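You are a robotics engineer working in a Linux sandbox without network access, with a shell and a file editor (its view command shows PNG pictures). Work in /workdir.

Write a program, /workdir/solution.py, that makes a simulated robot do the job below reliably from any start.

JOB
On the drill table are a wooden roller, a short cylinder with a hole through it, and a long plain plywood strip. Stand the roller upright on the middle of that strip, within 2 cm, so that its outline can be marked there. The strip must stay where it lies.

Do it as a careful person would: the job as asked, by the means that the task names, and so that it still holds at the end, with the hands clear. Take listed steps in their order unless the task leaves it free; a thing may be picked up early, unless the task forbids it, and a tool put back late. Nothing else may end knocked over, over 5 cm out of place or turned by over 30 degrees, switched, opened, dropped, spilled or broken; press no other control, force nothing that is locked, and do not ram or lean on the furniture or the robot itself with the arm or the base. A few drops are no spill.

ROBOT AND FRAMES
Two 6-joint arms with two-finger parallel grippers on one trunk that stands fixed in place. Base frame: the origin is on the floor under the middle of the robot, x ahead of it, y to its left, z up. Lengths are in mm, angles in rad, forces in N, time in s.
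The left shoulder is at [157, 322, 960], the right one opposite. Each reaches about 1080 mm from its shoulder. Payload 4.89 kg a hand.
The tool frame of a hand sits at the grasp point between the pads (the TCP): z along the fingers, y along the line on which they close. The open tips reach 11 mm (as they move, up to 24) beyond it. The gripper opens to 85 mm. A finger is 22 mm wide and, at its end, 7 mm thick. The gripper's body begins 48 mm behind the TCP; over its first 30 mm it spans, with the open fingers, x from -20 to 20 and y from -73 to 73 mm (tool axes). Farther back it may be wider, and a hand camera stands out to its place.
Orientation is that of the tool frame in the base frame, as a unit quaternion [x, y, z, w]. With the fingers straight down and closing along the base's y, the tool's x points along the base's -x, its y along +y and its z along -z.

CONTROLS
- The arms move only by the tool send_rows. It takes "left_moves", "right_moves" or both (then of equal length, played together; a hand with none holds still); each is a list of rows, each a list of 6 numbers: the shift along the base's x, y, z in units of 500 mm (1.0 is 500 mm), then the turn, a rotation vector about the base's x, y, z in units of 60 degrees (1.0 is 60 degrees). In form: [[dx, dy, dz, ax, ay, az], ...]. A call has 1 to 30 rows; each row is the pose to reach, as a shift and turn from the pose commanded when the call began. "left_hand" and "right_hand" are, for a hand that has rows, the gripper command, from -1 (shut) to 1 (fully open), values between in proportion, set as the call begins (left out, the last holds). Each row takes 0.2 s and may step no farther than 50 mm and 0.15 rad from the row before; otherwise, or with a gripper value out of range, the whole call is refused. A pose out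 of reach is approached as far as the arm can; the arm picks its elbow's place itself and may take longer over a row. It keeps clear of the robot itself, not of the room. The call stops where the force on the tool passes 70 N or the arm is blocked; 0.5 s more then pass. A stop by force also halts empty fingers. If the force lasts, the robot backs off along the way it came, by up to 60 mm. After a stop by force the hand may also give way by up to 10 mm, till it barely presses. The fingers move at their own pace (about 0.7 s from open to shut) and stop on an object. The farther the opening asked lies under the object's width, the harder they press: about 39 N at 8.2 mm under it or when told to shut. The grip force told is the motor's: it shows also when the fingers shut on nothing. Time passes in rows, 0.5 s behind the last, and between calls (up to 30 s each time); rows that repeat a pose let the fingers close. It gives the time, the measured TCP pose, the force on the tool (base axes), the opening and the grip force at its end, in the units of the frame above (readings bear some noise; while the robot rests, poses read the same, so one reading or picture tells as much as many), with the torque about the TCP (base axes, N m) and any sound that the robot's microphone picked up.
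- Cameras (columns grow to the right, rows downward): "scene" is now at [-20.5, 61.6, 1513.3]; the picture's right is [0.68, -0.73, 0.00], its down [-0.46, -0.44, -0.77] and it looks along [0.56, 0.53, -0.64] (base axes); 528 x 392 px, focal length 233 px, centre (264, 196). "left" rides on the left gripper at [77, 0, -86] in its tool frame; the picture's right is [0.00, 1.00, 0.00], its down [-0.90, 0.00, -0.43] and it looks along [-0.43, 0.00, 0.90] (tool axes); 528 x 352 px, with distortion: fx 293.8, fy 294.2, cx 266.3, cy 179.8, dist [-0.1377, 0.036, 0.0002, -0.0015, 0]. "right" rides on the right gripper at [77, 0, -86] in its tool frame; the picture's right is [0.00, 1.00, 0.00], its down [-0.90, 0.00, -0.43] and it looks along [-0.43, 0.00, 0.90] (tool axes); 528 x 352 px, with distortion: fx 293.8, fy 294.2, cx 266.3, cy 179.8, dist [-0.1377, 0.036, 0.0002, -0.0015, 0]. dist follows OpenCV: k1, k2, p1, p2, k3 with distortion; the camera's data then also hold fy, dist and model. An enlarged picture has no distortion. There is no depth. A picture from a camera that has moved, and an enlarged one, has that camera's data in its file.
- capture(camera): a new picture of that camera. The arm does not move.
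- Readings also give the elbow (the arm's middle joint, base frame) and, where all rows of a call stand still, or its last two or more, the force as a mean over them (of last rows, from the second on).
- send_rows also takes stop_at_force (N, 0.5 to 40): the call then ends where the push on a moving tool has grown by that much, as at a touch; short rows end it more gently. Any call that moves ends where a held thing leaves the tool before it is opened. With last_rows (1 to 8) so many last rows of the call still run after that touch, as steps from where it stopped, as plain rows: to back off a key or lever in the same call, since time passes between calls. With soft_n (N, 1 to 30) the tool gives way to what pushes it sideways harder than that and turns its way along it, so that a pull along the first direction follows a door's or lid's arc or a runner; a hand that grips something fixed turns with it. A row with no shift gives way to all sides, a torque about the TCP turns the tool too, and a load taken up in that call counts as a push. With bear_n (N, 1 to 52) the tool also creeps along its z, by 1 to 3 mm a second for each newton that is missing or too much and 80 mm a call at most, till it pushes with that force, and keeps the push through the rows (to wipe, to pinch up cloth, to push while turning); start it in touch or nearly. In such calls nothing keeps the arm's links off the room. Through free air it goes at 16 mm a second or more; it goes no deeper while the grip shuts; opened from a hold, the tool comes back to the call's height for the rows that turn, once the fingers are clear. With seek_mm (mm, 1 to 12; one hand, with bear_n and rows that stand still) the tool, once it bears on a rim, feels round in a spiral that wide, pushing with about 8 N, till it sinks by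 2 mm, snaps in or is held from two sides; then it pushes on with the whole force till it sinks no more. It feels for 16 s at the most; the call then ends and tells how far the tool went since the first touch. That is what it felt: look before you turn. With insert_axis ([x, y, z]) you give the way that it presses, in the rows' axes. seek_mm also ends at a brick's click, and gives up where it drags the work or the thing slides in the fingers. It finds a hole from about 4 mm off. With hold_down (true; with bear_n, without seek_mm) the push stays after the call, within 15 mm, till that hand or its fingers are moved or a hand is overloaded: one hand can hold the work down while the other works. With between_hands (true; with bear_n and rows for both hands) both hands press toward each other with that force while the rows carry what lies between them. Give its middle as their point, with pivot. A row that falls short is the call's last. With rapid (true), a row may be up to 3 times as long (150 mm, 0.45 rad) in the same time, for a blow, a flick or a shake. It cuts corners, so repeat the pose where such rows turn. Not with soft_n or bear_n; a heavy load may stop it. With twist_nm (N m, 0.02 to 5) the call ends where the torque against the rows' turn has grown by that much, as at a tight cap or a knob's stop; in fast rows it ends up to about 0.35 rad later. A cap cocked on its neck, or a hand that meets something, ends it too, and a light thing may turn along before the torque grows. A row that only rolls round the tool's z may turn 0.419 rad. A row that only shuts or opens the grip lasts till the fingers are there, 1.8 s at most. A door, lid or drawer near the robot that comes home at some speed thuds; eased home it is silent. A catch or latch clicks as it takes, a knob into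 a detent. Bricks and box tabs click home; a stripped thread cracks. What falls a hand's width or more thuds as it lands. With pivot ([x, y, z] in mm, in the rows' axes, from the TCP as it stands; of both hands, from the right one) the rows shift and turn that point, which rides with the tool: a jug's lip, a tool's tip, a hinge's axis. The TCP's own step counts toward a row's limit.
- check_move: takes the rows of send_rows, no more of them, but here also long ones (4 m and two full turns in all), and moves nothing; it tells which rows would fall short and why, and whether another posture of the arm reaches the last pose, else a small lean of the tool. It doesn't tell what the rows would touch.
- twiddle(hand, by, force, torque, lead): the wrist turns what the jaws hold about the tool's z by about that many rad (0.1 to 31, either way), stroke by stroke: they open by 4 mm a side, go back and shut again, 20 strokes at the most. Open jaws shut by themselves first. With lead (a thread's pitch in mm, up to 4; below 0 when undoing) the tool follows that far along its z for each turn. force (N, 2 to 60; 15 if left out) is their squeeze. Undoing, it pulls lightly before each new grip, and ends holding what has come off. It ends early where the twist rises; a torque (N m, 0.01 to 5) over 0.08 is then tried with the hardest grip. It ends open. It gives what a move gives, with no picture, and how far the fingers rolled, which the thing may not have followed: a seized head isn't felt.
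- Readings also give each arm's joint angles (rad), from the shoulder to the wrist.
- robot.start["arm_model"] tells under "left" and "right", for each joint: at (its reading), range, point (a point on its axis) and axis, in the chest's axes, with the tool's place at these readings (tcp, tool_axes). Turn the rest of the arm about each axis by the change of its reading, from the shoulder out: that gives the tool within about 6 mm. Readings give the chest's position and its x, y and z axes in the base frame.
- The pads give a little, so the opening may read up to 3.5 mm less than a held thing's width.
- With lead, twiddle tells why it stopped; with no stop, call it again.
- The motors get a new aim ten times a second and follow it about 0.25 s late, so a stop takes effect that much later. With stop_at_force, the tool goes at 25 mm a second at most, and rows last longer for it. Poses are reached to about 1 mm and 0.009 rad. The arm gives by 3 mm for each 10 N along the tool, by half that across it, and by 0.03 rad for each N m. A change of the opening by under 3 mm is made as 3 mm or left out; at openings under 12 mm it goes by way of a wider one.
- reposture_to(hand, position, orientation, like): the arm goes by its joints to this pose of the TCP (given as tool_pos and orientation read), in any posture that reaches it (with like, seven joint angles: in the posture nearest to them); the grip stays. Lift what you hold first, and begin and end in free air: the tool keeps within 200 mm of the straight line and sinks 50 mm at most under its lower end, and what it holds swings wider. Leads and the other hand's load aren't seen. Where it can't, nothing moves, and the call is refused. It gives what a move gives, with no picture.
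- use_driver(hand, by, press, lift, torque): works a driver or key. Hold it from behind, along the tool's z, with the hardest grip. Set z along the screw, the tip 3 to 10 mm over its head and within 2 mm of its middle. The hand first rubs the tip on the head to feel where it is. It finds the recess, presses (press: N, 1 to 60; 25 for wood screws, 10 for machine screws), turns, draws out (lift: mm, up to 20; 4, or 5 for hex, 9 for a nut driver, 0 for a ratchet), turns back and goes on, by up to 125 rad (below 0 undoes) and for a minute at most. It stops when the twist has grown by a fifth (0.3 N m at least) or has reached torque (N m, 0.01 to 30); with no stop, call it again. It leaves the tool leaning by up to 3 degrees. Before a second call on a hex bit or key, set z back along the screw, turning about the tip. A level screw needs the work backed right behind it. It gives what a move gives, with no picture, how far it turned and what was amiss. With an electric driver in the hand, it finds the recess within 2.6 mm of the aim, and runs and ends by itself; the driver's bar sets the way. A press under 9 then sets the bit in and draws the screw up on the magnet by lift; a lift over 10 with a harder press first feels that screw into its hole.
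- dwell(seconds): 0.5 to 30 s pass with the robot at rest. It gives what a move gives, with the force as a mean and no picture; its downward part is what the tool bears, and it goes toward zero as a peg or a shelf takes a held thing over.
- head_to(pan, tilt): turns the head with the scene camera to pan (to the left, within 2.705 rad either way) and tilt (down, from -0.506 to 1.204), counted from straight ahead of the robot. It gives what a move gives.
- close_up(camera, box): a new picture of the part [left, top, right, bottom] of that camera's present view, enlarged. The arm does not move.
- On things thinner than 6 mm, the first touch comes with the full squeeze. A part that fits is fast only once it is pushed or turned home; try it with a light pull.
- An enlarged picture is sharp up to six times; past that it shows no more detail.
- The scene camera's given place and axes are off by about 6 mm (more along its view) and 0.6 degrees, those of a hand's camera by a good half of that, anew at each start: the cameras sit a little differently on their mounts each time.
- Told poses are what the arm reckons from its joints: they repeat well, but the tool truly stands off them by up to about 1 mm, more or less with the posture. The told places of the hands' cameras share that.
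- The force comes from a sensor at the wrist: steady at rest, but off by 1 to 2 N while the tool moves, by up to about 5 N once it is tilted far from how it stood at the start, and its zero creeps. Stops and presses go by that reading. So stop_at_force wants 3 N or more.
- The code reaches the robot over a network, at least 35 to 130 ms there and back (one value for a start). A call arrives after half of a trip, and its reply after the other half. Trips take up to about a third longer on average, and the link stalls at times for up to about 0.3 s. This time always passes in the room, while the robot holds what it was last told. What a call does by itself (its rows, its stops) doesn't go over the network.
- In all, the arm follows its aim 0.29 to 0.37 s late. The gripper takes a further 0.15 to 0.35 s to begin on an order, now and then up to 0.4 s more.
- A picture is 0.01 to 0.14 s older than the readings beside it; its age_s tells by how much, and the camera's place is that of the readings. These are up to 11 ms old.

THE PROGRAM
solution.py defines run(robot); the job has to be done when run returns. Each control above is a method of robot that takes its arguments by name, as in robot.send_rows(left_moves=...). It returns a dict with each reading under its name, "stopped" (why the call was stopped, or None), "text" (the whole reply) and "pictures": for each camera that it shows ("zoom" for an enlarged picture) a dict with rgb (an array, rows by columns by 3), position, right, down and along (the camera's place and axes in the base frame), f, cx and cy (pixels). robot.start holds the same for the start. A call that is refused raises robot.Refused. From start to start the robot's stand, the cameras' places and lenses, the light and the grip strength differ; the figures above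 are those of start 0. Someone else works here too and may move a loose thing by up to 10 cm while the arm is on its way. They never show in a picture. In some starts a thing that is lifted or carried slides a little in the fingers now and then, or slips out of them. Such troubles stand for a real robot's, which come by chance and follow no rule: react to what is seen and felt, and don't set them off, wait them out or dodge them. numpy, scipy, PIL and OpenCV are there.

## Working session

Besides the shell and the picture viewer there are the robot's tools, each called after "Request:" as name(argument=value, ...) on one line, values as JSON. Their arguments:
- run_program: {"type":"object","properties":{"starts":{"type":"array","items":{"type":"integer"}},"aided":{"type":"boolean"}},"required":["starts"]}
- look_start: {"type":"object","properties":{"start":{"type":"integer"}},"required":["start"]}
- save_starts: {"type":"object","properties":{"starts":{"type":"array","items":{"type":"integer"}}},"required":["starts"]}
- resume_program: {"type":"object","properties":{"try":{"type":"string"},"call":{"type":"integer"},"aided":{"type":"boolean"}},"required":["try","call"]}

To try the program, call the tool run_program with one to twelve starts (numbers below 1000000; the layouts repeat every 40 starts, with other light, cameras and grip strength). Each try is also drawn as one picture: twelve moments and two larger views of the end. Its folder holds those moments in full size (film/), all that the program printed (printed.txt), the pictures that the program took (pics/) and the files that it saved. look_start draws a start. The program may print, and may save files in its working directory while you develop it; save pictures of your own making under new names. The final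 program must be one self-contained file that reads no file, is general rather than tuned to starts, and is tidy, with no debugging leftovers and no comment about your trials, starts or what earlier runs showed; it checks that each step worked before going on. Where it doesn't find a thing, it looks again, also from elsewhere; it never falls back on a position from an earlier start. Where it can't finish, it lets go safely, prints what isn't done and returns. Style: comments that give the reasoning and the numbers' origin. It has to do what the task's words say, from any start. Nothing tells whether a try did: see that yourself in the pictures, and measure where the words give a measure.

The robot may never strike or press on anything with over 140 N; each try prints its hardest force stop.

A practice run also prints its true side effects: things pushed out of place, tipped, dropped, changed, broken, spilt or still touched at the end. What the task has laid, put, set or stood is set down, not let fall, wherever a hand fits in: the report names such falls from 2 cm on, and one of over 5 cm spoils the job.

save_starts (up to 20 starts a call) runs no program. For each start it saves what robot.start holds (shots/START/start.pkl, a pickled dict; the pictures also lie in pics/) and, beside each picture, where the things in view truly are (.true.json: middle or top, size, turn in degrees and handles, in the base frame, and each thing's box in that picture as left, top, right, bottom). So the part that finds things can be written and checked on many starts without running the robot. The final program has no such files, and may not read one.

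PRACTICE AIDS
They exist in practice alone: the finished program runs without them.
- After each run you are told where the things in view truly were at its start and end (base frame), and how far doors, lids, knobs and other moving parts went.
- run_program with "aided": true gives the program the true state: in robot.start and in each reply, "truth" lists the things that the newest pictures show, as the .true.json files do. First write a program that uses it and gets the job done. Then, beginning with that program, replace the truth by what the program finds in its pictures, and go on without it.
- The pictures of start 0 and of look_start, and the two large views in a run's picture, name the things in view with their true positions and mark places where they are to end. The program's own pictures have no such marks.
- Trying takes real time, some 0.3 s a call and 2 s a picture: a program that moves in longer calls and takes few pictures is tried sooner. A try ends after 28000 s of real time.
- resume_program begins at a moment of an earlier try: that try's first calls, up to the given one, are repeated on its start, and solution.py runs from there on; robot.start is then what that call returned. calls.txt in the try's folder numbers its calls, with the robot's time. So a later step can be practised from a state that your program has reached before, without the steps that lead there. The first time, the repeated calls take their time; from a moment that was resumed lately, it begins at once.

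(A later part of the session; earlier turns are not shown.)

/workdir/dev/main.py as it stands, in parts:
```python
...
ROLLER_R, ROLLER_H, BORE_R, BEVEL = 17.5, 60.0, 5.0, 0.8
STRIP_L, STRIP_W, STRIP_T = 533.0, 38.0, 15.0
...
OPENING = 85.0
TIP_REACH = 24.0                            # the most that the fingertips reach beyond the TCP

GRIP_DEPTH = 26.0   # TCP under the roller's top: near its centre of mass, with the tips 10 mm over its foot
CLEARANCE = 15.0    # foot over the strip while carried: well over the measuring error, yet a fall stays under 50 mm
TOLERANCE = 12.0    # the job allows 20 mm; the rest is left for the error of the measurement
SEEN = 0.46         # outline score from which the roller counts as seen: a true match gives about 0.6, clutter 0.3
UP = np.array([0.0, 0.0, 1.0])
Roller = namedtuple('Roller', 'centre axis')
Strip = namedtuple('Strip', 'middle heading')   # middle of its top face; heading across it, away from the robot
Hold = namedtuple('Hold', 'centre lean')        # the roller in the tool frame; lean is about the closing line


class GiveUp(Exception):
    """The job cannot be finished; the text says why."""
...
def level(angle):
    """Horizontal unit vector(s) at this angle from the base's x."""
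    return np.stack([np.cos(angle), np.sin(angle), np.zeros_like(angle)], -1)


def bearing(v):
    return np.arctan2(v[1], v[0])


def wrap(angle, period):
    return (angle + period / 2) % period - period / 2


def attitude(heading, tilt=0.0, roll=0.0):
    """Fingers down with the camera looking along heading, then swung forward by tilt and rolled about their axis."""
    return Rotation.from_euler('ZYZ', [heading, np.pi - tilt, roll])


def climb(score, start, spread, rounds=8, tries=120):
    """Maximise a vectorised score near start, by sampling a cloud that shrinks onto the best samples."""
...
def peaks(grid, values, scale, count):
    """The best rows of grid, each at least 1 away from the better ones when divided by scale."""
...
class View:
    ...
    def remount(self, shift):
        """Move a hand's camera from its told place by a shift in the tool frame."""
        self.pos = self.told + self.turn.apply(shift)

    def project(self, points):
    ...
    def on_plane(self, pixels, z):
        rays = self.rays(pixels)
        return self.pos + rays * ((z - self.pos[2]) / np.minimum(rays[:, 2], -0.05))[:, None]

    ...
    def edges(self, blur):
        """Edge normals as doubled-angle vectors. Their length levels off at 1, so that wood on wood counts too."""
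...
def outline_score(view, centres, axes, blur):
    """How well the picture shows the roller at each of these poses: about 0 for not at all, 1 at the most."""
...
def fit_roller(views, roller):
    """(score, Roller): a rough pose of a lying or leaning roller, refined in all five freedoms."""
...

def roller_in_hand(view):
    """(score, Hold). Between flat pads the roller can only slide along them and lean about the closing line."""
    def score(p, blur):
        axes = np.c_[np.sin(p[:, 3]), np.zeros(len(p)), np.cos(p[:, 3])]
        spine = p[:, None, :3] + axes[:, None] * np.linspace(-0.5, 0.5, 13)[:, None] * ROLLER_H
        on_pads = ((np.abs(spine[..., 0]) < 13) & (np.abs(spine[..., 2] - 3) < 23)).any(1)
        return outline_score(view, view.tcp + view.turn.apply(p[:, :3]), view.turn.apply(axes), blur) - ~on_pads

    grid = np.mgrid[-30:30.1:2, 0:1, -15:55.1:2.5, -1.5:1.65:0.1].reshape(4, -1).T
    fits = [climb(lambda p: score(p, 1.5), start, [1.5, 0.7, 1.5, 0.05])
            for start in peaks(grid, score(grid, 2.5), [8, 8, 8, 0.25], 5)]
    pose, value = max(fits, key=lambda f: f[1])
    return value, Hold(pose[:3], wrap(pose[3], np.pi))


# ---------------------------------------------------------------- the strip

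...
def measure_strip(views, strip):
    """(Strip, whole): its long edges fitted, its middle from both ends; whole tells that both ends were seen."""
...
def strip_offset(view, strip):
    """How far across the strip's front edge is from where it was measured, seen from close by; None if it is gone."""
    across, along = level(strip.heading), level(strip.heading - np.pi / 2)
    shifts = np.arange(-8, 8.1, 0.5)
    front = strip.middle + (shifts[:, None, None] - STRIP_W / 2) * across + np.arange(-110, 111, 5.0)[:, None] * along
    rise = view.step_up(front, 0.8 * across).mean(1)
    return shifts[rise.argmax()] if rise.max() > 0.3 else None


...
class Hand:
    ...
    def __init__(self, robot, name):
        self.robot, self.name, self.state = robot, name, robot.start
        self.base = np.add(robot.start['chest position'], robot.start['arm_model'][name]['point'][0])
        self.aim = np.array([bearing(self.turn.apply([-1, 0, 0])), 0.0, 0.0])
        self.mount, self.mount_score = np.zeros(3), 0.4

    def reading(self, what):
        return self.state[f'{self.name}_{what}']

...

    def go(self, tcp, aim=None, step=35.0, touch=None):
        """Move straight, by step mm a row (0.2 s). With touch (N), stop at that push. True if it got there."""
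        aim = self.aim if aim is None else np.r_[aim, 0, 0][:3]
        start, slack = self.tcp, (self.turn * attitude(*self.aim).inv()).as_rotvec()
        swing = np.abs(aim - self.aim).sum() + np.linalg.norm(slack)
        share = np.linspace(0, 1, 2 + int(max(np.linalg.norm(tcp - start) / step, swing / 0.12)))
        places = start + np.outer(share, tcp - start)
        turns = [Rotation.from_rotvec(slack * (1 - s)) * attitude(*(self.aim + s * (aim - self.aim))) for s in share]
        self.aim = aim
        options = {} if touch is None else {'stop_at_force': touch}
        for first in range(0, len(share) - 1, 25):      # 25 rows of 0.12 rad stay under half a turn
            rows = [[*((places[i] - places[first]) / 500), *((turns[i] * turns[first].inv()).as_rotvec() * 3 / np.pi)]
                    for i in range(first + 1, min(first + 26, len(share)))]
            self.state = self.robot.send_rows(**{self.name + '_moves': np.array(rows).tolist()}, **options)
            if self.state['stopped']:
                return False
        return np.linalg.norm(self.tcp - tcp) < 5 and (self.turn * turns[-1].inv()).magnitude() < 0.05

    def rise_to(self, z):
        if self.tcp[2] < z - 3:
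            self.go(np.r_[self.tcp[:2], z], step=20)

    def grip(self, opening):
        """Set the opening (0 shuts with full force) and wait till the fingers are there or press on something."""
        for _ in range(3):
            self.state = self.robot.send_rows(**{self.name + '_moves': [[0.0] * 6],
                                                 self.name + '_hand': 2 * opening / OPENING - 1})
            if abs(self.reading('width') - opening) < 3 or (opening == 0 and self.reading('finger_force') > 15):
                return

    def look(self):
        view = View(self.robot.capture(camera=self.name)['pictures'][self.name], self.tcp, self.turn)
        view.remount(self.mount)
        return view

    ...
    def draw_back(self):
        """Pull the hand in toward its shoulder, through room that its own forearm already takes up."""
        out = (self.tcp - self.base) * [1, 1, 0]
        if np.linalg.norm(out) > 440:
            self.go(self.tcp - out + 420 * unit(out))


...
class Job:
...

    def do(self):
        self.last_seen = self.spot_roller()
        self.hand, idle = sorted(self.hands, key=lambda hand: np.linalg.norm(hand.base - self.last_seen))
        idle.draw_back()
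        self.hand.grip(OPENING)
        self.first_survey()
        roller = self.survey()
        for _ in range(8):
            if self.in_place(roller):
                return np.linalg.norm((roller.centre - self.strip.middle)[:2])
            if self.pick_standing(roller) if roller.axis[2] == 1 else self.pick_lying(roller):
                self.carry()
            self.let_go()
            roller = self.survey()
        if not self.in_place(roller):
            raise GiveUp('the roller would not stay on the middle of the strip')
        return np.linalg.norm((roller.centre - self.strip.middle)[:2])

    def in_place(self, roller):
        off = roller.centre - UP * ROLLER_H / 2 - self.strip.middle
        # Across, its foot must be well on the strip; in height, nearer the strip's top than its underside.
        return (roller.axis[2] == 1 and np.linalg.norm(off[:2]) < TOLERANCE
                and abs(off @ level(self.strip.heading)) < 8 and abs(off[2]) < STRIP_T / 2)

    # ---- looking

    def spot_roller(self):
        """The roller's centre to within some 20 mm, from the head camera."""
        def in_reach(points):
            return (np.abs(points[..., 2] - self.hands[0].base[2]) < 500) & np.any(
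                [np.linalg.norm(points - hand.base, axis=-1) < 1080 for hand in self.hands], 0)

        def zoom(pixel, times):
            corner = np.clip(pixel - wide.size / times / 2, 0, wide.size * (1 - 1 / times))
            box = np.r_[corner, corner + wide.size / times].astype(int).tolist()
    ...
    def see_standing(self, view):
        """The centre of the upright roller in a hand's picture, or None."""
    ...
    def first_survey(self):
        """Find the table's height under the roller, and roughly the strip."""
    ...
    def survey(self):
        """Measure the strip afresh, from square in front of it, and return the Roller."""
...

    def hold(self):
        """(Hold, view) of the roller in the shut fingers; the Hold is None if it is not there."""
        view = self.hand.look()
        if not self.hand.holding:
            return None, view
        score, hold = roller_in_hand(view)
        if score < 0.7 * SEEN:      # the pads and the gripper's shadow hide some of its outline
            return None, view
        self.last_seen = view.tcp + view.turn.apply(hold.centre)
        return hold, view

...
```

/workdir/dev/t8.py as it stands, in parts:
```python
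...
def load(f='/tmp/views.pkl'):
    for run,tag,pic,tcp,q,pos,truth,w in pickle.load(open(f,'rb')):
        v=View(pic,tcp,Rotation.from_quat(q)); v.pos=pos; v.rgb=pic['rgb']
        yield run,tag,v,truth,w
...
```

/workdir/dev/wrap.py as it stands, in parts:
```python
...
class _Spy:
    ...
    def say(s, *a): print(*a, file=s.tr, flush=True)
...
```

View /tmp/a.png

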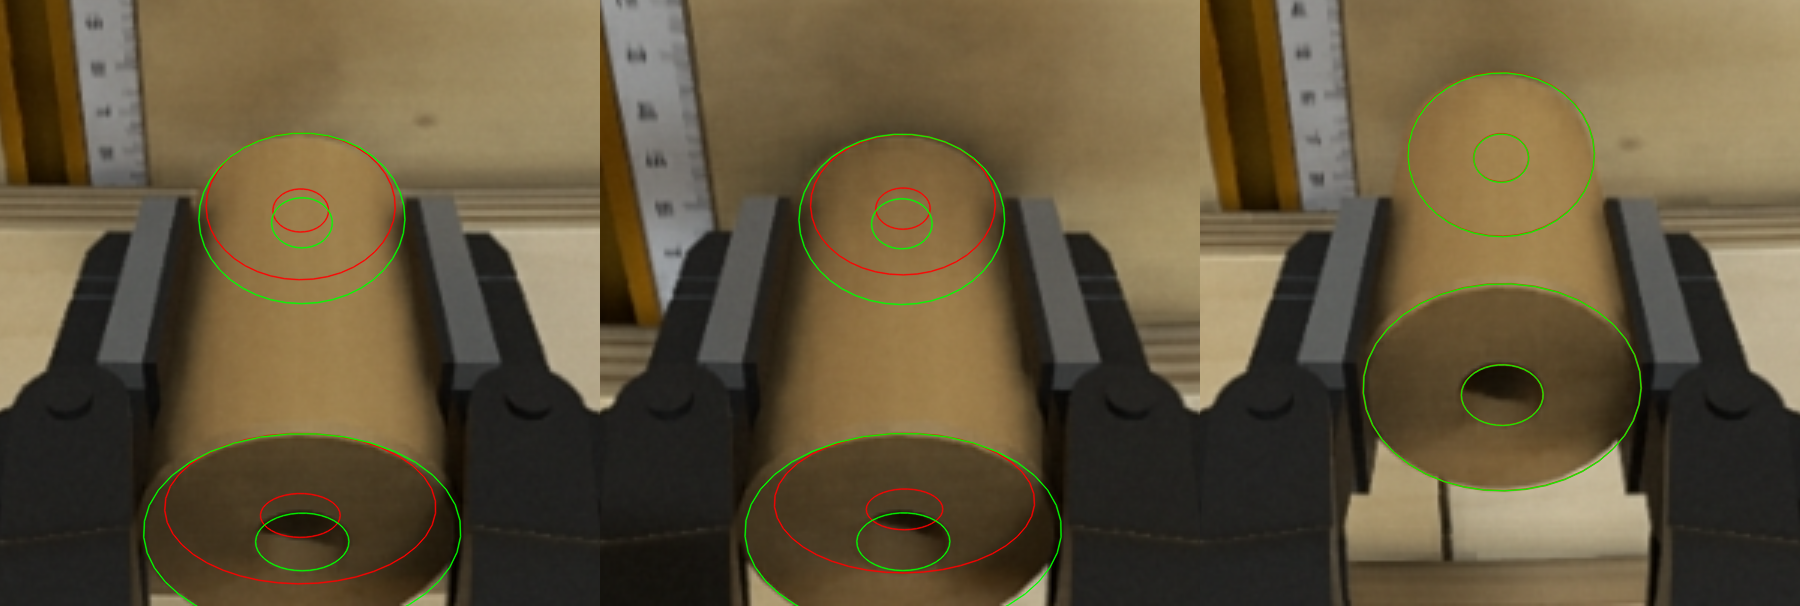

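```bash
cd /workdir; cp dev/main.py dev/main_v1.py; python3 - <<'EOF'
s=open('dev/main.py').read()
def rep(a,b):
    global s
    assert s.count(a)==1,(s.count(a),a)
    s=s.replace(a,b)
def between(a,b,new):
    global s
    i=s.index(a); j=s.index(b,i) if b else len(s)
    s=s[:i]+new+s[j:]

between('def roller_in_hand(view):','# ---------------------------------------------------------------- the strip','''def roller_in_hand(view, before):
    """(score, Hold). Between flat pads the roller can only slide along them and lean about the closing line.

    The pads' shadows on the barrel can pass for the outline of a roller farther off. So poses are preferred whose
    axis still runs through the spot that was gripped before, as it does after sliding lengthwise or pivoting.
    """
    spot = before.centre + before.axis * (before.axis @ (PAD_MIDDLE - before.centre))

    def score(p, blur):
        centres, axes = p[:, :3], Hold(None, p[:, 3]).axis
        spine = centres[:, None] + axes[:, None] * np.linspace(-0.5, 0.5, 13)[:, None] * ROLLER_H
        on_pads = (np.abs(spine - PAD_MIDDLE) < [13, 5, 23]).all(2).any(1)
        astray = np.linalg.norm(np.cross(spot - centres, axes), axis=1)
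        fit = outline_score(view, view.tcp + view.turn.apply(centres), view.turn.apply(axes), blur)
        return fit - 0.012 * np.clip(astray - 2.5, 0, 8) - ~on_pads

    grid = np.mgrid[-30:30.1:2, 0:1, -15:55.1:2.5, -1.5:1.65:0.1].reshape(4, -1).T
    starts = [np.r_[before.centre, before.lean], *peaks(grid, score(grid, 2.5), [8, 8, 8, 0.25], 5)]
    fits = [climb(lambda p: score(p, 1.5), start, [1.5, 0.7, 1.5, 0.05]) for start in starts]
    pose, value = max(fits, key=lambda f: f[1])
    return value, Hold(pose[:3], wrap(pose[3], np.pi))


''')
rep("""Hold = namedtuple('Hold', 'centre lean')        # the roller in the tool frame; lean is about the closing line

""","""

class Hold(namedtuple('Hold', 'centre lean')):
    \"\"\"The gripped roller in the tool frame. With a positive lean, its outer end points to the camera's side.\"\"\"

    @property
    def axis(self):
        return np.stack([np.sin(self.lean), np.zeros_like(self.lean), np.cos(self.lean)], -1)

""")
rep("""TIP_REACH = 24.0                            # the most that the fingertips reach beyond the TCP
""","""PAD_MIDDLE = np.array([0.0, 0.0, 3.0])      # shut on the roller, the pads run from 16 mm behind the TCP to 22 beyond
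""")
rep("""SEEN = 0.46 ""","""SLANT = 0.5         # of the hand when it takes a lying roller: the most that keeps the camera 20 mm over the strip
SEEN = 0.46 """)
rep("""    \"\"\"How far across the strip's front edge is from where it was measured, seen from close by; None if it is gone.\"\"\"""",
    """    \"\"\"How far across the strip's front edge is from where it was measured, seen from close by; 0 if it is hidden.\"\"\"""")
rep("rise.max() > 0.3 else None","rise.max() > 0.3 else 0.0")

between('    def go(self, tcp','    def rise_to','''    def calls(self, tcp, aim, step):
        """The rows of a straight move by step mm a row, split into calls."""
        start, slack = self.tcp, (self.turn * attitude(*self.aim).inv()).as_rotvec()
        swing = np.abs(aim - self.aim).sum() + np.linalg.norm(slack)
        share = np.linspace(0, 1, 2 + int(max(np.linalg.norm(tcp - start) / step, swing / 0.12)))
        places = start + np.outer(share, tcp - start)
        turns = [Rotation.from_rotvec(slack * (1 - s)) * attitude(*(self.aim + s * (aim - self.aim))) for s in share]
        for first in range(0, len(share) - 1, 25):      # 25 rows of 0.12 rad stay under half a turn
            rows = [[*((places[i] - places[first]) / 500), *((turns[i] * turns[first].inv()).as_rotvec() * 3 / np.pi)]
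                    for i in range(first + 1, min(first + 26, len(share)))]
            yield {self.name + '_moves': np.array(rows).tolist()}

    def go(self, tcp, aim=None, step=35.0, touch=None):
        """Move straight, by step mm a row (0.2 s). With touch (N), stop at that push. True if it got there."""
        aim = self.aim if aim is None else np.r_[aim, 0, 0][:3]
        calls = list(self.calls(tcp, aim, step))
        self.aim = aim
        for rows in calls:
            self.state = self.robot.send_rows(**rows, **({'stop_at_force': touch} if touch else {}))
            if self.state['stopped']:
                return False
        return np.linalg.norm(self.tcp - tcp) < 5 and (self.turn * attitude(*aim).inv()).magnitude() < 0.05

    def half_roll(self):
        """+pi or -pi: the roll that brings the camera over the top, by the way that the last joint has room for."""
        joint = self.robot.start['arm_model'][self.name]
        sense = np.sign(np.dot(joint['axis'][-1], joint['tool_axes'][2]))
        unrolled = sense * self.reading('joint angles')[-1] - self.aim[2]
        return -np.copysign(np.pi, unrolled)

''')

between('    def do(self):','    # ---- looking','''    def do(self):
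        """Do the job; returns how far from the strip's middle the roller is then seen to stand."""
        self.last_seen = self.spot_roller()
        self.hand, idle = sorted(self.hands, key=lambda hand: np.linalg.norm(hand.base - self.last_seen))
        idle.draw_back()
        self.hand.grip(OPENING)
        self.first_survey()
        roller = self.survey()
        for _ in range(ATTEMPTS):
            if self.miss(roller) < TOLERANCE:
                break
            hold = self.pick_standing(roller) if roller.axis[2] == 1 else self.pick_lying(roller)
            if hold:
                self.carry(hold)
            self.let_go()
            roller = self.survey()
        if self.miss(roller) >= TOLERANCE:
            raise GiveUp('it would not stay there')
        return self.miss(roller)

    def miss(self, roller):
        """How far from the strip's middle the roller stands on it; infinite if it does not stand on the strip."""
        # Range is the least sure part of a measurement, so the roller is taken along its line of sight to the
        # height at which it would stand. One that stands lower then comes out well beside the strip.
        view, height = self.strip_views[-1], self.strip.middle[2] + ROLLER_H / 2
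        off = (view.on_plane(view.project(roller.centre), height)[0] - self.strip.middle) * [1, 1, 0]
        on_strip = abs(off @ level(self.strip.heading)) < STRIP_W / 4 and abs(roller.centre[2] - height) < STRIP_T
        return np.linalg.norm(off) if on_strip and roller.axis[2] == 1 else np.inf

    def before_strip(self, distance):
        """The point this far from the strip's middle toward the robot."""
        return self.strip.middle - distance * level(self.strip.heading)

''')
rep("TOLERANCE = 12.0 ","ATTEMPTS = 10       # a toppled roller can take three, so this leaves room for several mishaps\nTOLERANCE = 12.0 ")

between('    def hold(self):',None,'''    def check_hold(self, before):
        """(Hold, view) of the roller as it now sits in the fingers; the Hold is None if they have lost it."""
        view = self.hand.look()
        if not self.hand.holding:
            return None, view
        score, hold = roller_in_hand(view, before)
        if score < 0.7 * SEEN:      # the fingers feel it, though the picture is too poor to show any change
            hold = before
        self.last_seen = view.tcp + view.turn.apply(hold.centre)
        return hold, view

    def calibrate(self, view):
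        """Measure the camera's mount in this picture and correct the strip's place for it."""
        self.hand.calibrate(view)
        for earlier in self.strip_views:
            earlier.remount(self.hand.mount)
        strip, whole = measure_strip(self.strip_views, self.strip)
        if whole:
            self.strip = strip

    # ---- handling

    def pick_standing(self, roller):
        """Take the upright roller from above; returns the Hold, or None.

        The fingers close along the strip, so they stay clear of the edges of the boards and the fence. As the
        roller may be moved at any time, it is measured again from 80 and from 25 mm over its top, and once more
        between the open fingers.
        """
        hand, centre = self.hand, roller.centre
        for _ in range(5):
            for height in (80, 25):
                expected = centre
                hand.go(centre + UP * (ROLLER_H / 2 + height), (self.strip.heading,), step=25)
                view = hand.look()
                self.calibrate(view)
                centre = self.see_standing(view)
                if centre is None:
                    return None
                if np.linalg.norm((centre - expected)[:2]) > 12:
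                    break
            else:
                arrived = hand.go(centre + UP * (ROLLER_H / 2 - GRIP_DEPTH), step=4, touch=6)
                if arrived and still_there(hand.look(), Roller(centre, UP)):
                    return self.close_on(Roller(centre, UP))
            hand.rise_to(centre[2] + ROLLER_H / 2 + 80)
        return None

    def pick_lying(self, roller):
        """Take the lying roller across its barrel; returns the Hold, or None.

        It needs a quarter turn, but with level fingers the wrist would hit the table's edge. So the hand takes
        it at a slant, leaning toward the free room in front of the strip, and is left with 60 degrees to swing.
        """
        hand = self.hand
        for height in (90, 55):
            axis = roller.axis * np.copysign(1, roller.axis @ (roller.centre - self.before_strip(300)))
            aim = (self.strip.heading + wrap(bearing(axis) - self.strip.heading, 2 * np.pi), SLANT)
            hand.go(roller.centre + UP * height, aim, step=25)
            score, roller = fit_roller([hand.look()], roller)
            if score < SEEN:
                return None
        self.last_seen = roller.centre
        # With 8 mm to spare a side the fingers fit in beside most edges. Their tips are to end 5 mm over the
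        # table; the TCP is moved toward the future top, so that they also clear the strip later on.
        hand.grip(2 * ROLLER_R + 16)
        tcp = roller.centre + UP * 11.5 - level(aim[0]) * 10
        hand.go(tcp + UP * 35, aim, step=12)
        if not hand.go(tcp, step=2, touch=5):
            if hand.tcp[2] > tcp[2] + 4:
                return self.move_clear(roller)
            hand.go(hand.tcp + UP * 3)
        return self.close_on(roller) if still_there(hand.look(), roller) else None

    def move_clear(self, roller):
        """Fetch a roller that lies against an edge, by the upper half of its end faces, and lay it in the open."""
        hand = self.hand
        hand.rise_to(roller.centre[2] + 70)
        hand.grip(OPENING)
        aim = (self.strip.heading + wrap(bearing(roller.axis) + np.pi / 2 - self.strip.heading, np.pi),)
        hand.go(roller.centre + UP * 70, aim, step=12)
        # At this opening the tips reach 17 mm beyond the TCP, and so stay over an edge as high as the axis.
        if hand.go(roller.centre + UP * 20, step=3, touch=5):
            hand.grip(0)
            if hand.holding:
                hand.rise_to(self.strip.middle[2] + ROLLER_R + 25)
                self.lay_down()

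    def close_on(self, roller):
        """Shut the fingers on the roller; returns the Hold, or None if they do not hold something of its width."""
        hand = self.hand
        hand.grip(0)
        if not hand.holding or abs(hand.reading('width') - 2 * ROLLER_R) > 6:
            return None
        centre, axis = hand.turn.inv().apply([roller.centre - hand.tcp, roller.axis])
        return Hold(centre * [1, 0, 1], wrap(np.arctan2(axis[0], axis[2]), np.pi))

    def upright_aim(self, hold):
        """The attitude of the hand in which the held roller is upright, or None if the hand has no room for it.

        The hand always leans toward the robot: by up to 0.7 rad with the camera below, or by up to 1.15 rad with
        it rolled over the top. A lean of 0.15 rad may remain, as the roller rights itself from up to 0.5 rad.
        """
        if -0.15 < hold.lean < 0.85:
            return self.strip.heading, np.clip(hold.lean, 0, 0.7), 0.0
        if -1.3 < hold.lean < 0:
            return self.strip.heading, min(-hold.lean, 1.15), self.hand.half_roll()
        return None

    def bring(self, hold, lowest, aim, step=12, touch=None):
        """Move the held roller's centre over this point, with its lowest part at the point's height."""
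        turn = attitude(*aim)
        upness = min(abs(turn.apply(hold.axis)[2]), 1)
        tcp = lowest + UP * (ROLLER_H / 2 * upness + ROLLER_R * np.sqrt(1 - upness ** 2)) - turn.apply(hold.centre)
        self.hand.go(tcp, aim, step, touch)

    def carry(self, hold):
        """Lift the roller, turn it upright, bring it over the strip's middle and set it down.

        It may slide in the fingers at any time, so it is looked at after every leg and raised again if need be.
        """
        hand, origin, taken = self.hand, self.last_seen, hold
        goal, front = self.strip.middle, self.before_strip(FRONT)

        def leg(point, aim, touch=None):
            """One leg at the carrying height; returns the new (Hold, view)."""
            self.bring(hold, np.r_[point[:2], goal[2] + CLEARANCE], aim, touch=touch)
            return self.check_hold(hold)

        hold, view = leg(origin, hand.aim)
        if hold and abs(taken.lean) < 0.15 and hold.centre[2] - taken.centre[2] > 14:
            # It has slid toward the pads' end. Better put it back and take it anew than carry it so.
            return self.set_down(hold, origin - UP * ROLLER_H / 2)
        # Any turning is done in front of the strip. The last leg would end at a touch of the strip's side.
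        near_goal = abs(taken.lean) < 0.15 and np.linalg.norm((origin - goal)[:2]) < FRONT
        for point in [] if near_goal else [(origin + front) / 2, front]:
            if hold and self.sunk(hold):
                hold, view = leg(self.last_seen, hand.aim)
            if hold:
                hold, view = leg(point, hand.aim)
        for _ in range(6):
            if not hold:
                return
            aim = self.upright_aim(hold)
            if not aim:
                return self.lay_down()
            if self.sunk(hold):
                hold, view = leg(self.last_seen, hand.aim)
            elif np.abs(aim - hand.aim).max() > 0.15:
                hold, view = leg(self.last_seen, aim)
            elif np.linalg.norm((self.last_seen - goal)[:2]) > 6:
                hold, view = leg(goal, aim, touch=5)
            else:
                return self.set_down(hold, goal + level(self.strip.heading) * strip_offset(view, self.strip))
        self.lay_down()

    def sunk(self, hold):
        """Whether the held roller has lost over a third of its clearance."""
        upness = min(abs(self.hand.turn.apply(hold.axis)[2]), 1)
        lowest = self.last_seen[2] - ROLLER_H / 2 * upness - ROLLER_R * np.sqrt(1 - upness ** 2)
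        return lowest < self.strip.middle[2] + CLEARANCE * 2 / 3

    def set_down(self, hold, foot):
        """Lower the held roller, upright, onto this point till it is felt to stand and seen to stand there."""
        hand = self.hand
        for last in (False, False, True):
            aim = self.upright_aim(hold)
            if not aim:
                return self.lay_down()
            self.bring(hold, np.r_[foot[:2], max(self.last_seen[2] - ROLLER_H / 2, foot[2] + 6)], aim, step=8)
            self.lower()
            landed = self.check_hold(hold)[0]
            if not landed or last:
                return
            if abs(landed.lean - hold.lean) < 0.15 and np.linalg.norm((self.last_seen - foot)[:2]) < 6:
                return
            hand.go(hand.tcp + UP * 10, step=8)
            hold = self.check_hold(landed)[0]
            if not hold:
                return

    def lay_down(self):
        """Lower the roller, however it is held, onto the open place in front of the strip, to be taken anew."""
        hand = self.hand
        hand.go(np.r_[self.before_strip(FRONT)[:2], hand.tcp[2]], step=12, touch=5)
        self.lower()

    def lower(self):
        """Down till a touch, at most till the shut tips are at the table's height.

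        At 6 mm/s the arm's lag of a third of a second adds only some 6 N.
        """
        self.hand.go(np.r_[self.hand.tcp[:2], self.table_z + 20], step=1.2, touch=4)
        self.hand.resting = True

    def let_go(self):
        """Open the fingers, once whatever they hold rests on something, and rise clear of a roller on the strip."""
        hand = self.hand
        if hand.holding and not hand.resting:
            self.lower()
        hand.grip(OPENING)
        hand.rise_to(self.strip.middle[2] + ROLLER_H + 65)


def run(robot):
    job = Job(robot)
    try:
        print('Done: the roller stands upright on the strip, %.0f mm from its middle.' % job.do())
    except (GiveUp, robot.Refused) as why:
        print('Not done: the roller does not stand on the middle of the strip, as %s.' % why)
        if job.strip:
            job.let_go()
''')
rep("def roller_in_hand(view, before):",'''def still_there(view, roller):
    """Whether the picture shows the roller within 6 mm of this pose, even if the fingers hide part of it."""
    centre, score = climb(lambda c: outline_score(view, c, roller.axis, 1.5), roller.centre, [2, 2, 2])
    return score > 0.7 * SEEN and np.linalg.norm((centre - roller.centre)[:2]) < 6


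def roller_in_hand(view, before):''')
rep("        self.aim = aim\n        for rows","        self.aim, self.resting = aim, False\n        for rows")
rep("        self.mount, self.mount_score = np.zeros(3), 0.4\n","        self.mount, self.mount_score = np.zeros(3), 0.4\n        self.resting = False        # whether the last move lowered the hand's load onto something\n")
rep("SLANT = 0.5 ","FRONT = 65.0        # from the strip's middle to an open place before it, where the roller has room to swing\nSLANT = 0.5 ")
open('dev/main.py','w').write(s)
EOF
python3 - <<'EOF'
import pickle,numpy as np
for s in (0,1,2,5):
    d=pickle.load(open(f'/workdir/shots/{s}/start.pkl','rb'))
    for h in ('left','right'):
        m=d['arm_model'][h]; print(s,h,np.round(m['axis'][-1],2),np.round(m['tool_axes'],2).tolist(),d[h+'_joint angles'],d[h+'_orientation'])
EOF
```

```text
0 left [-0. -0.  1.] [[-1.0, 0.0, -0.0], [0.0, 1.0, 0.0], [0.0, 0.0, -1.0]] [-0.782, -0.476, 0.0, 2.035, 1.559, 1.571, -0.782] [0.0, 1.0, 0.0, 0.0]
0 right [-0. -0. -1.] [[-1.0, 0.0, 0.0], [0.0, 1.0, -0.0], [-0.0, -0.0, -1.0]] [0.621, 0.267, 0.0, 1.363, 1.628, 1.571, 0.625] [0.002, 1.0, -0.001, 0.0]
1 left [ 0. -0.  1.] [[-1.0, -0.0, 0.0], [-0.0, 1.0, 0.0], [-0.0, 0.0, -1.0]] [0.538, 0.168, 0.0, 1.482, 1.648, 1.571, 0.538] [0.0, 1.0, 0.0, 0.0]
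1 right [ 0.  0. -1.] [[-1.0, -0.0, -0.0], [-0.0, 1.0, 0.0], [0.0, 0.0, -1.0]] [-0.426, -0.023, 0.0, 1.604, 1.581, 1.569, -0.429] [-0.001, 1.0, 0.001, 0.0]
2 left [-0.  0.  1.] [[-1.0, -0.0, -0.0], [-0.0, 1.0, -0.0], [0.0, -0.0, -1.0]] [0.529, 0.154, 0.0, 1.415, 1.569, 1.571, 0.529] [0.0, 1.0, 0.0, 0.001]
2 right [ 0.  0. -1.] [[-1.0, -0.0, -0.0], [-0.0, 1.0, 0.0], [0.0, 0.0, -1.0]] [-0.227, 0.082, 0.0, 1.684, 1.766, 1.571, -0.227] [0.0, 1.0, 0.0, 0.0]
5 left [-0. -0.  1.] [[-1.0, -0.0, -0.0], [-0.0, 1.0, 0.0], [0.0, 0.0, -1.0]] [0.377, 0.223, 0.0, 1.431, 1.656, 1.571, 0.377] [0.0, 1.0, 0.0, 0.0]
5 right [ 0. -0. -1.] [[-1.0, -0.0, 0.0], [-0.0, 1.0, -0.0], [0.0, -0.0, -1.0]] [-0.497, 0.033, 0.0, 1.503, 1.536, 1.571, -0.497] [0.0, 1.0, 0.0, 0.0]
```

```bash
cd /workdir; python3 - <<'EOF'
s=open('dev/main.py').read()
def rep(a,b):
    global s
    assert s.count(a)==1,(s.count(a),a)
    s=s.replace(a,b)
rep('''        joint = self.robot.start['arm_model'][self.name]
        sense = np.sign(np.dot(joint['axis'][-1], joint['tool_axes'][2]))
        unrolled = sense * self.reading('joint angles')[-1] - self.aim[2]
        return -np.copysign(np.pi, unrolled)
''','''        arm = self.robot.start['arm_model'][self.name]
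        rolled = np.dot(arm['axis'][-1], arm['tool_axes'][2]) * self.reading('joint angles')[-1]
        return self.aim[2] or -np.copysign(np.pi, rolled)
''')
rep("                hold, view = leg(point, hand.aim)\n","                hold, view = leg(point, (self.strip.heading, hand.aim[1]))\n")
rep('''            score, roller = fit_roller([hand.look()], roller)
''','''            view = hand.look()
            self.calibrate(view)
            score, roller = fit_roller([view], roller)
''')
open('dev/main.py','w').write(s)
EOF
cat > dev/fault_topple.py <<'EOF'

# ======== practice-only: topple the roller on purpose in place of the first carry
_CASES = __CASES__
_carry = Job.carry
def _topple(job, hold):
    Job.carry = _carry
    spy, hand = job.robot, job.hand
    import os, re
    key = int(abs(spy.start['left_tool_pos'][0] * 10 + spy.start['right_tool_pos'][1] * 10))
    u, v, yaw = _CASES[key % len(_CASES)]
    spy.say('CASE', u, v, yaw)
    h = job.strip.heading
    foot = job.strip.middle + u * level(h - np.pi / 2) + v * level(h)
    hand.go(hand.tcp + UP * 55, step=25)
    hold = job.check_hold(hold)[0]
    aim = np.array([h + np.radians(yaw), 0.7, 0])
    job.bring(hold, np.r_[foot[:2], 880], aim, step=20)
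    job.lower()
    spy.say('CASE END')
Job.carry = _topple
EOF
cat > build.sh <<'EOF'
#!/bin/bash
# build.sh [fault file] [cases]
cd /workdir
if [ -n "$1" ]; then cat dev/main.py dev/wrap.py dev/$1 | sed "s/__CASES__/$2/" > solution.py; else cat dev/main.py dev/wrap.py > solution.py; fi
python3 -m pyflakes solution.py 2>/dev/null; python3 -c "import ast;ast.parse(open('solution.py').read())"
EOF
chmod +x build.sh; ./build.sh fault_topple.py "[(10,-50,0),(20,-60,70),(0,-60,-50),(30,-150,88)]"; python3 - <<'EOF'
import pickle
for s in range(20):
    d=pickle.load(open(f'/workdir/shots/{s}/start.pkl','rb'))
    k=int(abs(d['left_tool_pos'][0]*10+d['right_tool_pos'][1]*10))
    import json
    t={x['name']:x for x in json.load(open(f'/workdir/shots/{s}/pics/000_scene.true.json'))['things']}
    print(s,{660:'A',771:'B',735:'C'}.get(int(t['wooden roller']['centre'][0])) if 'wooden roller' in t else '?',k%4,k%5,k%6,end=' | ')
EOF
```

```text
0 A 1 3 3 | 1 B 1 2 3 | 2 C 2 4 2 | 3 A 0 1 4 | 4 B 0 2 0 | 5 C 2 4 0 | 6 A 1 1 1 | 7 B 0 4 2 | 8 C 3 4 5 | 9 A 3 2 5 | 10 B 1 3 1 | 11 C 1 3 5 | 12 A 3 2 5 | 13 B 0 4 2 | 14 C 3 3 5 | 15 A 3 1 5 | 16 B 3 1 3 | 17 C 1 0 1 | 18 A 3 1 1 | 19 B 0 0 0 | 
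```

Request:
run_program(starts=[3,0,2,16], aided=true)

```text
start 3: the program ran to its end; ended at 100 s after 67 calls; force stops 0; side effects: none; picture: runs/007_start3/film.png
truly, at the start (base frame, mm): wooden roller middle [660.0, 330.0, 855.0], turned -90.0 degrees; plywood strip middle [733.0, 474.0, 850.0], turned -57.0 degrees; support board middle [697.0, 439.0, 834.0], turned -57.0 degrees; disc sander middle [340.0, 930.0, 1177.0], turned -90.0 degrees
truly, at the end (base frame, mm): wooden roller middle [735.0, 475.0, 888.0], turned 101.0 degrees; plywood strip middle [733.0, 474.0, 850.0], turned -57.0 degrees; electric drill middle [889.0, 313.0, 1120.0], slid to -0.0 (shut 0.0, open 48.0); chuck sleeve middle [863.0, 270.0, 990.0], turned to 0.0 degrees (shut 0.0, open 180.0); drill chuck middle [863.0, 270.0, 981.0], turned to 0.0 degrees (shut 0.0, open 360.0); support board middle [697.0, 439.0, 834.0], turned -57.0 degrees; drill bit middle [863.0, 270.0, 920.0], turned -90.0 degrees; drill carriage middle [1009.0, 395.0, 1035.0], slid to -0.0 (shut 0.0, open 27.0); backing board middle [832.0, 232.0, 834.0], turned -57.0 degrees; clamp trigger middle [961.0, 189.0, 998.0], turned to -0.0 degrees (shut 0.0, open 14.0); drill fence middle [918.0, 309.0, 852.0], slid to 0.0 (shut 0.0, open 20.0); boom crank middle [1017.0, 494.0, 978.0], turned to -0.0 degrees (shut 0.0, open 280.0)
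truly, parts that move: electric drill slides from 0 (shut) to 48 (open) mm: -0 at the start, -0 to -0 on the way, -0 at the end; gear slider slides from 0 (shut) to 22 (open) mm: -0 at the start, -0 to -0 on the way, -0 at the end; chuck sleeve turns from 0 (shut) to 180 (open) degrees: 0 at the start, 0 to 0 on the way, 0 at the end; drill chuck turns from 0 (shut) to 360 (open) degrees: 0 at the start, 0 to 0 on the way, 0 at the end; orange clamp lever turns from 0 (shut) to 80 (open) degrees: -0 at the start, -0 to -0 on the way, -0 at the end; clamp trigger turns from 0 (shut) to 14 (open) degrees: -0 at the start, -0 to -0 on the way, -0 at the end; drill carriage slides from 0 (shut) to 27 (open) mm: -0 at the start, -0 to -0 on the way, -0 at the end; drill fence slides from 0 (shut) to 20 (open) mm: 0 at the start, 0 to 0 on the way, 0 at the end
Done: the roller stands upright on the strip, 3 mm from its middle.

start 0: the program ran to its end; ended at 104 s after 67 calls; force stops 0; side effects: none; picture: runs/007_start0/film.png
truly, at the start (base frame, mm): wooden roller middle [660.0, 330.0, 855.0], turned -90.0 degrees; plywood strip middle [733.0, 474.0, 850.0], turned -57.0 degrees; clear case lid middle [288.0, 846.0, 1015.0], turned to 0.0 degrees (shut 0.0, open 120.0); dowel case middle [288.0, 863.0, 980.0], turned -90.0 degrees; disc sander middle [340.0, 930.0, 1177.0], turned -90.0 degrees; gear slider middle [841.0, 234.0, 1091.0], slid to -0.0 (shut 0.0, open 22.0); support board middle [697.0, 439.0, 834.0], turned -57.0 degrees
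truly, at the end (base frame, mm): wooden roller middle [728.0, 475.0, 888.0], turned 100.0 degrees; plywood strip middle [733.0, 474.0, 850.0], turned -57.0 degrees; gear slider middle [841.0, 234.0, 1091.0], slid to -0.0 (shut 0.0, open 22.0); electric drill middle [889.0, 313.0, 1120.0], slid to -0.0 (shut 0.0, open 48.0); orange clamp lever middle [922.0, 407.0, 1104.0], turned to -0.0 degrees (shut 0.0, open 80.0); chuck sleeve middle [863.0, 270.0, 990.0], turned to 0.0 degrees (shut 0.0, open 180.0); drill chuck middle [863.0, 270.0, 981.0], turned to 0.0 degrees (shut 0.0, open 360.0); support board middle [697.0, 439.0, 834.0], turned -57.0 degrees; drill bit middle [863.0, 270.0, 920.0], turned -90.0 degrees; drill carriage middle [1009.0, 395.0, 1035.0], slid to -0.0 (shut 0.0, open 27.0); backing board middle [832.0, 232.0, 834.0], turned -57.0 degrees; clamp trigger middle [961.0, 189.0, 998.0], turned to -0.0 degrees (shut 0.0, open 14.0); drill fence middle [918.0, 309.0, 852.0], slid to 0.0 (shut 0.0, open 20.0); boom crank middle [1017.0, 494.0, 978.0], turned to -0.0 degrees (shut 0.0, open 280.0)
truly, parts that move: clear case lid turns from 0 (shut) to 120 (open) degrees: 0 at the start, 0 to 0 on the way, 0 at the end; gear slider slides from 0 (shut) to 22 (open) mm: -0 at the start, -0 to -0 on the way, -0 at the end; electric drill slides from 0 (shut) to 48 (open) mm: -0 at the start, -0 to -0 on the way, -0 at the end; orange clamp lever turns from 0 (shut) to 80 (open) degrees: -0 at the start, -0 to -0 on the way, -0 at the end; chuck sleeve turns from 0 (shut) to 180 (open) degrees: 0 at the start, 0 to 0 on the way, 0 at the end; drill chuck turns from 0 (shut) to 360 (open) degrees: 0 at the start, 0 to 0 on the way, 0 at the end; clamp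 trigger turns from 0 (shut) to 14 (open) degrees: -0 at the start, -0 to -0 on the way, -0 at the end; drill carriage slides from 0 (shut) to 27 (open) mm: -0 at the start, -0 to -0 on the way, -0 at the end
Done: the roller stands upright on the strip, 3 mm from its middle.

start 2: the program ran to its end; ended at 95 s after 62 calls; force stops 0; side effects: none; picture: runs/007_start2/film.png
truly, at the start (base frame, mm): wooden roller middle [735.0, -269.0, 855.0], turned -135.0 degrees; plywood strip middle [889.0, -218.0, 850.0], turned -102.0 degrees; chuck sleeve middle [837.0, -454.0, 990.0], turned to 0.0 degrees (shut 0.0, open 180.0); drill chuck middle [837.0, -454.0, 981.0], turned to 0.0 degrees (shut 0.0, open 360.0); drill bit middle [837.0, -454.0, 920.0], turned -135.0 degrees; electric drill middle [886.0, -442.0, 1120.0], slid to -0.0 (shut 0.0, open 48.0); backing board middle [788.0, -459.0, 834.0], turned -102.0 degrees; bar clamp middle [860.0, -584.0, 898.0], turned -102.0 degrees; stop block middle [823.0, -542.0, 863.0], turned -102.0 degrees; clamp jaw middle [863.0, -584.0, 934.0], slid to 50.2 (shut 0.0, open 100.0); drill fence middle [903.0, -466.0, 852.0], slid to 0.0 (shut 0.0, open 20.0); orange clamp lever middle [975.0, -399.0, 1104.0], turned to -0.0 degrees (shut 0.0, open 80.0); support board middle [839.0, -217.0, 834.0], turned -102.0 degrees; drill carriage middle [1028.0, -469.0, 1035.0], slid to -0.0 (shut 0.0, open 27.0)
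truly, at the end (base frame, mm): wooden roller middle [881.0, -214.0, 888.0], turned 56.0 degrees; plywood strip middle [889.0, -218.0, 850.0], turned -102.0 degrees; electric drill middle [886.0, -442.0, 1120.0], slid to -0.0 (shut 0.0, open 48.0); orange clamp lever middle [975.0, -399.0, 1104.0], turned to -0.0 degrees (shut 0.0, open 80.0); chuck sleeve middle [837.0, -454.0, 990.0], turned to 0.0 degrees (shut 0.0, open 180.0); drill chuck middle [837.0, -454.0, 981.0], turned to 0.0 degrees (shut 0.0, open 360.0); support board middle [839.0, -217.0, 834.0], turned -102.0 degrees; drill bit middle [837.0, -454.0, 920.0], turned -135.0 degrees; drill carriage middle [1028.0, -469.0, 1035.0], slid to -0.0 (shut 0.0, open 27.0); backing board middle [788.0, -459.0, 834.0], turned -102.0 degrees; drill fence middle [903.0, -466.0, 852.0], slid to 0.0 (shut 0.0, open 20.0); boom crank middle [1104.0, -405.0, 978.0], turned to -0.0 degrees (shut 0.0, open 280.0)
truly, parts that move: chuck sleeve turns from 0 (shut) to 180 (open) degrees: 0 at the start, 0 to 0 on the way, 0 at the end; drill chuck turns from 0 (shut) to 360 (open) degrees: 0 at the start, 0 to 0 on the way, 0 at the end; electric drill slides from 0 (shut) to 48 (open) mm: -0 at the start, -0 to -0 on the way, -0 at the end; clamp jaw slides from 0 (shut) to 100 (open) mm: 50.2 at the start, 50.2 to 50.2 on the way, 50.2 at the end; drill fence slides from 0 (shut) to 20 (open) mm: 0 at the start, 0 to 0 on the way, 0 at the end; orange clamp lever turns from 0 (shut) to 80 (open) degrees: -0 at the start, -0 to -0 on the way, -0 at the end; drill carriage slides from 0 (shut) to 27 (open) mm: -0 at the start, -0 to -0 on the way, -0 at the end; gear slider slides from 0 (shut) to 22 (open) mm: -0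 at the start, -0 to -0 on the way, -0 at the end
Done: the roller stands upright on the strip, 9 mm from its middle.

start 16: the program ran to its end; ended at 149 s after 81 calls; force stops 0; side effects: none; picture: runs/007_start16/film.png
truly, at the start (base frame, mm): wooden roller middle [771.0, -304.0, 855.0], turned -135.0 degrees; plywood strip middle [924.0, -254.0, 850.0], turned -102.0 degrees; drill bit middle [872.0, -490.0, 920.0], turned -135.0 degrees; backing board middle [823.0, -494.0, 834.0], turned -102.0 degrees; electric drill middle [921.0, -478.0, 1120.0], slid to -0.0 (shut 0.0, open 48.0); bar clamp middle [895.0, -619.0, 898.0], turned -102.0 degrees
truly, at the end (base frame, mm): wooden roller middle [926.0, -247.0, 888.0], turned 11.0 degrees; plywood strip middle [924.0, -254.0, 850.0], turned -102.0 degrees; electric drill middle [921.0, -478.0, 1120.0], slid to -0.0 (shut 0.0, open 48.0); orange clamp lever middle [1011.0, -435.0, 1104.0], turned to -0.0 degrees (shut 0.0, open 80.0); chuck sleeve middle [872.0, -490.0, 990.0], turned to 0.0 degrees (shut 0.0, open 180.0); drill chuck middle [872.0, -490.0, 981.0], turned to 0.0 degrees (shut 0.0, open 360.0); support board middle [874.0, -254.0, 834.0], turned -102.0 degrees; drill bit middle [872.0, -490.0, 920.0], turned -135.0 degrees; drill carriage middle [1064.0, -504.0, 1035.0], slid to -0.0 (shut 0.0, open 27.0); backing board middle [823.0, -494.0, 834.0], turned -102.0 degrees; drill fence middle [939.0, -501.0, 852.0], slid to 0.0 (shut 0.0, open 20.0); boom crank middle [1139.0, -440.0, 978.0], turned to -0.0 degrees (shut 0.0, open 280.0)
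truly, parts that move: electric drill slides from 0 (shut) to 48 (open) mm: -0 at the start, -0 to -0 on the way, -0 at the end; chuck sleeve turns from 0 (shut) to 180 (open) degrees: 0 at the start, 0 to 0 on the way, 0 at the end; drill chuck turns from 0 (shut) to 360 (open) degrees: 0 at the start, 0 to 0 on the way, 0 at the end; orange clamp lever turns from 0 (shut) to 80 (open) degrees: -0 at the start, -0 to -0 on the way, -0 at the end; clamp trigger turns from 0 (shut) to 14 (open) degrees: -0 at the start, -0 to -0 on the way, -0 at the end; drill carriage slides from 0 (shut) to 27 (open) mm: -0 at the start, -0 to -0 on the way, -0 at the end; drill fence slides from 0 (shut) to 20 (open) mm: 0 at the start, 0 to 0 on the way, 0 at the end; clamp jaw slides from 0 (shut) to 100 (open) mm: 50.2 at the start, 50.2 to 50.2 on the way, 50.2 at the end
Done: the roller stands upright on the strip, 3 mm from its middle.
```

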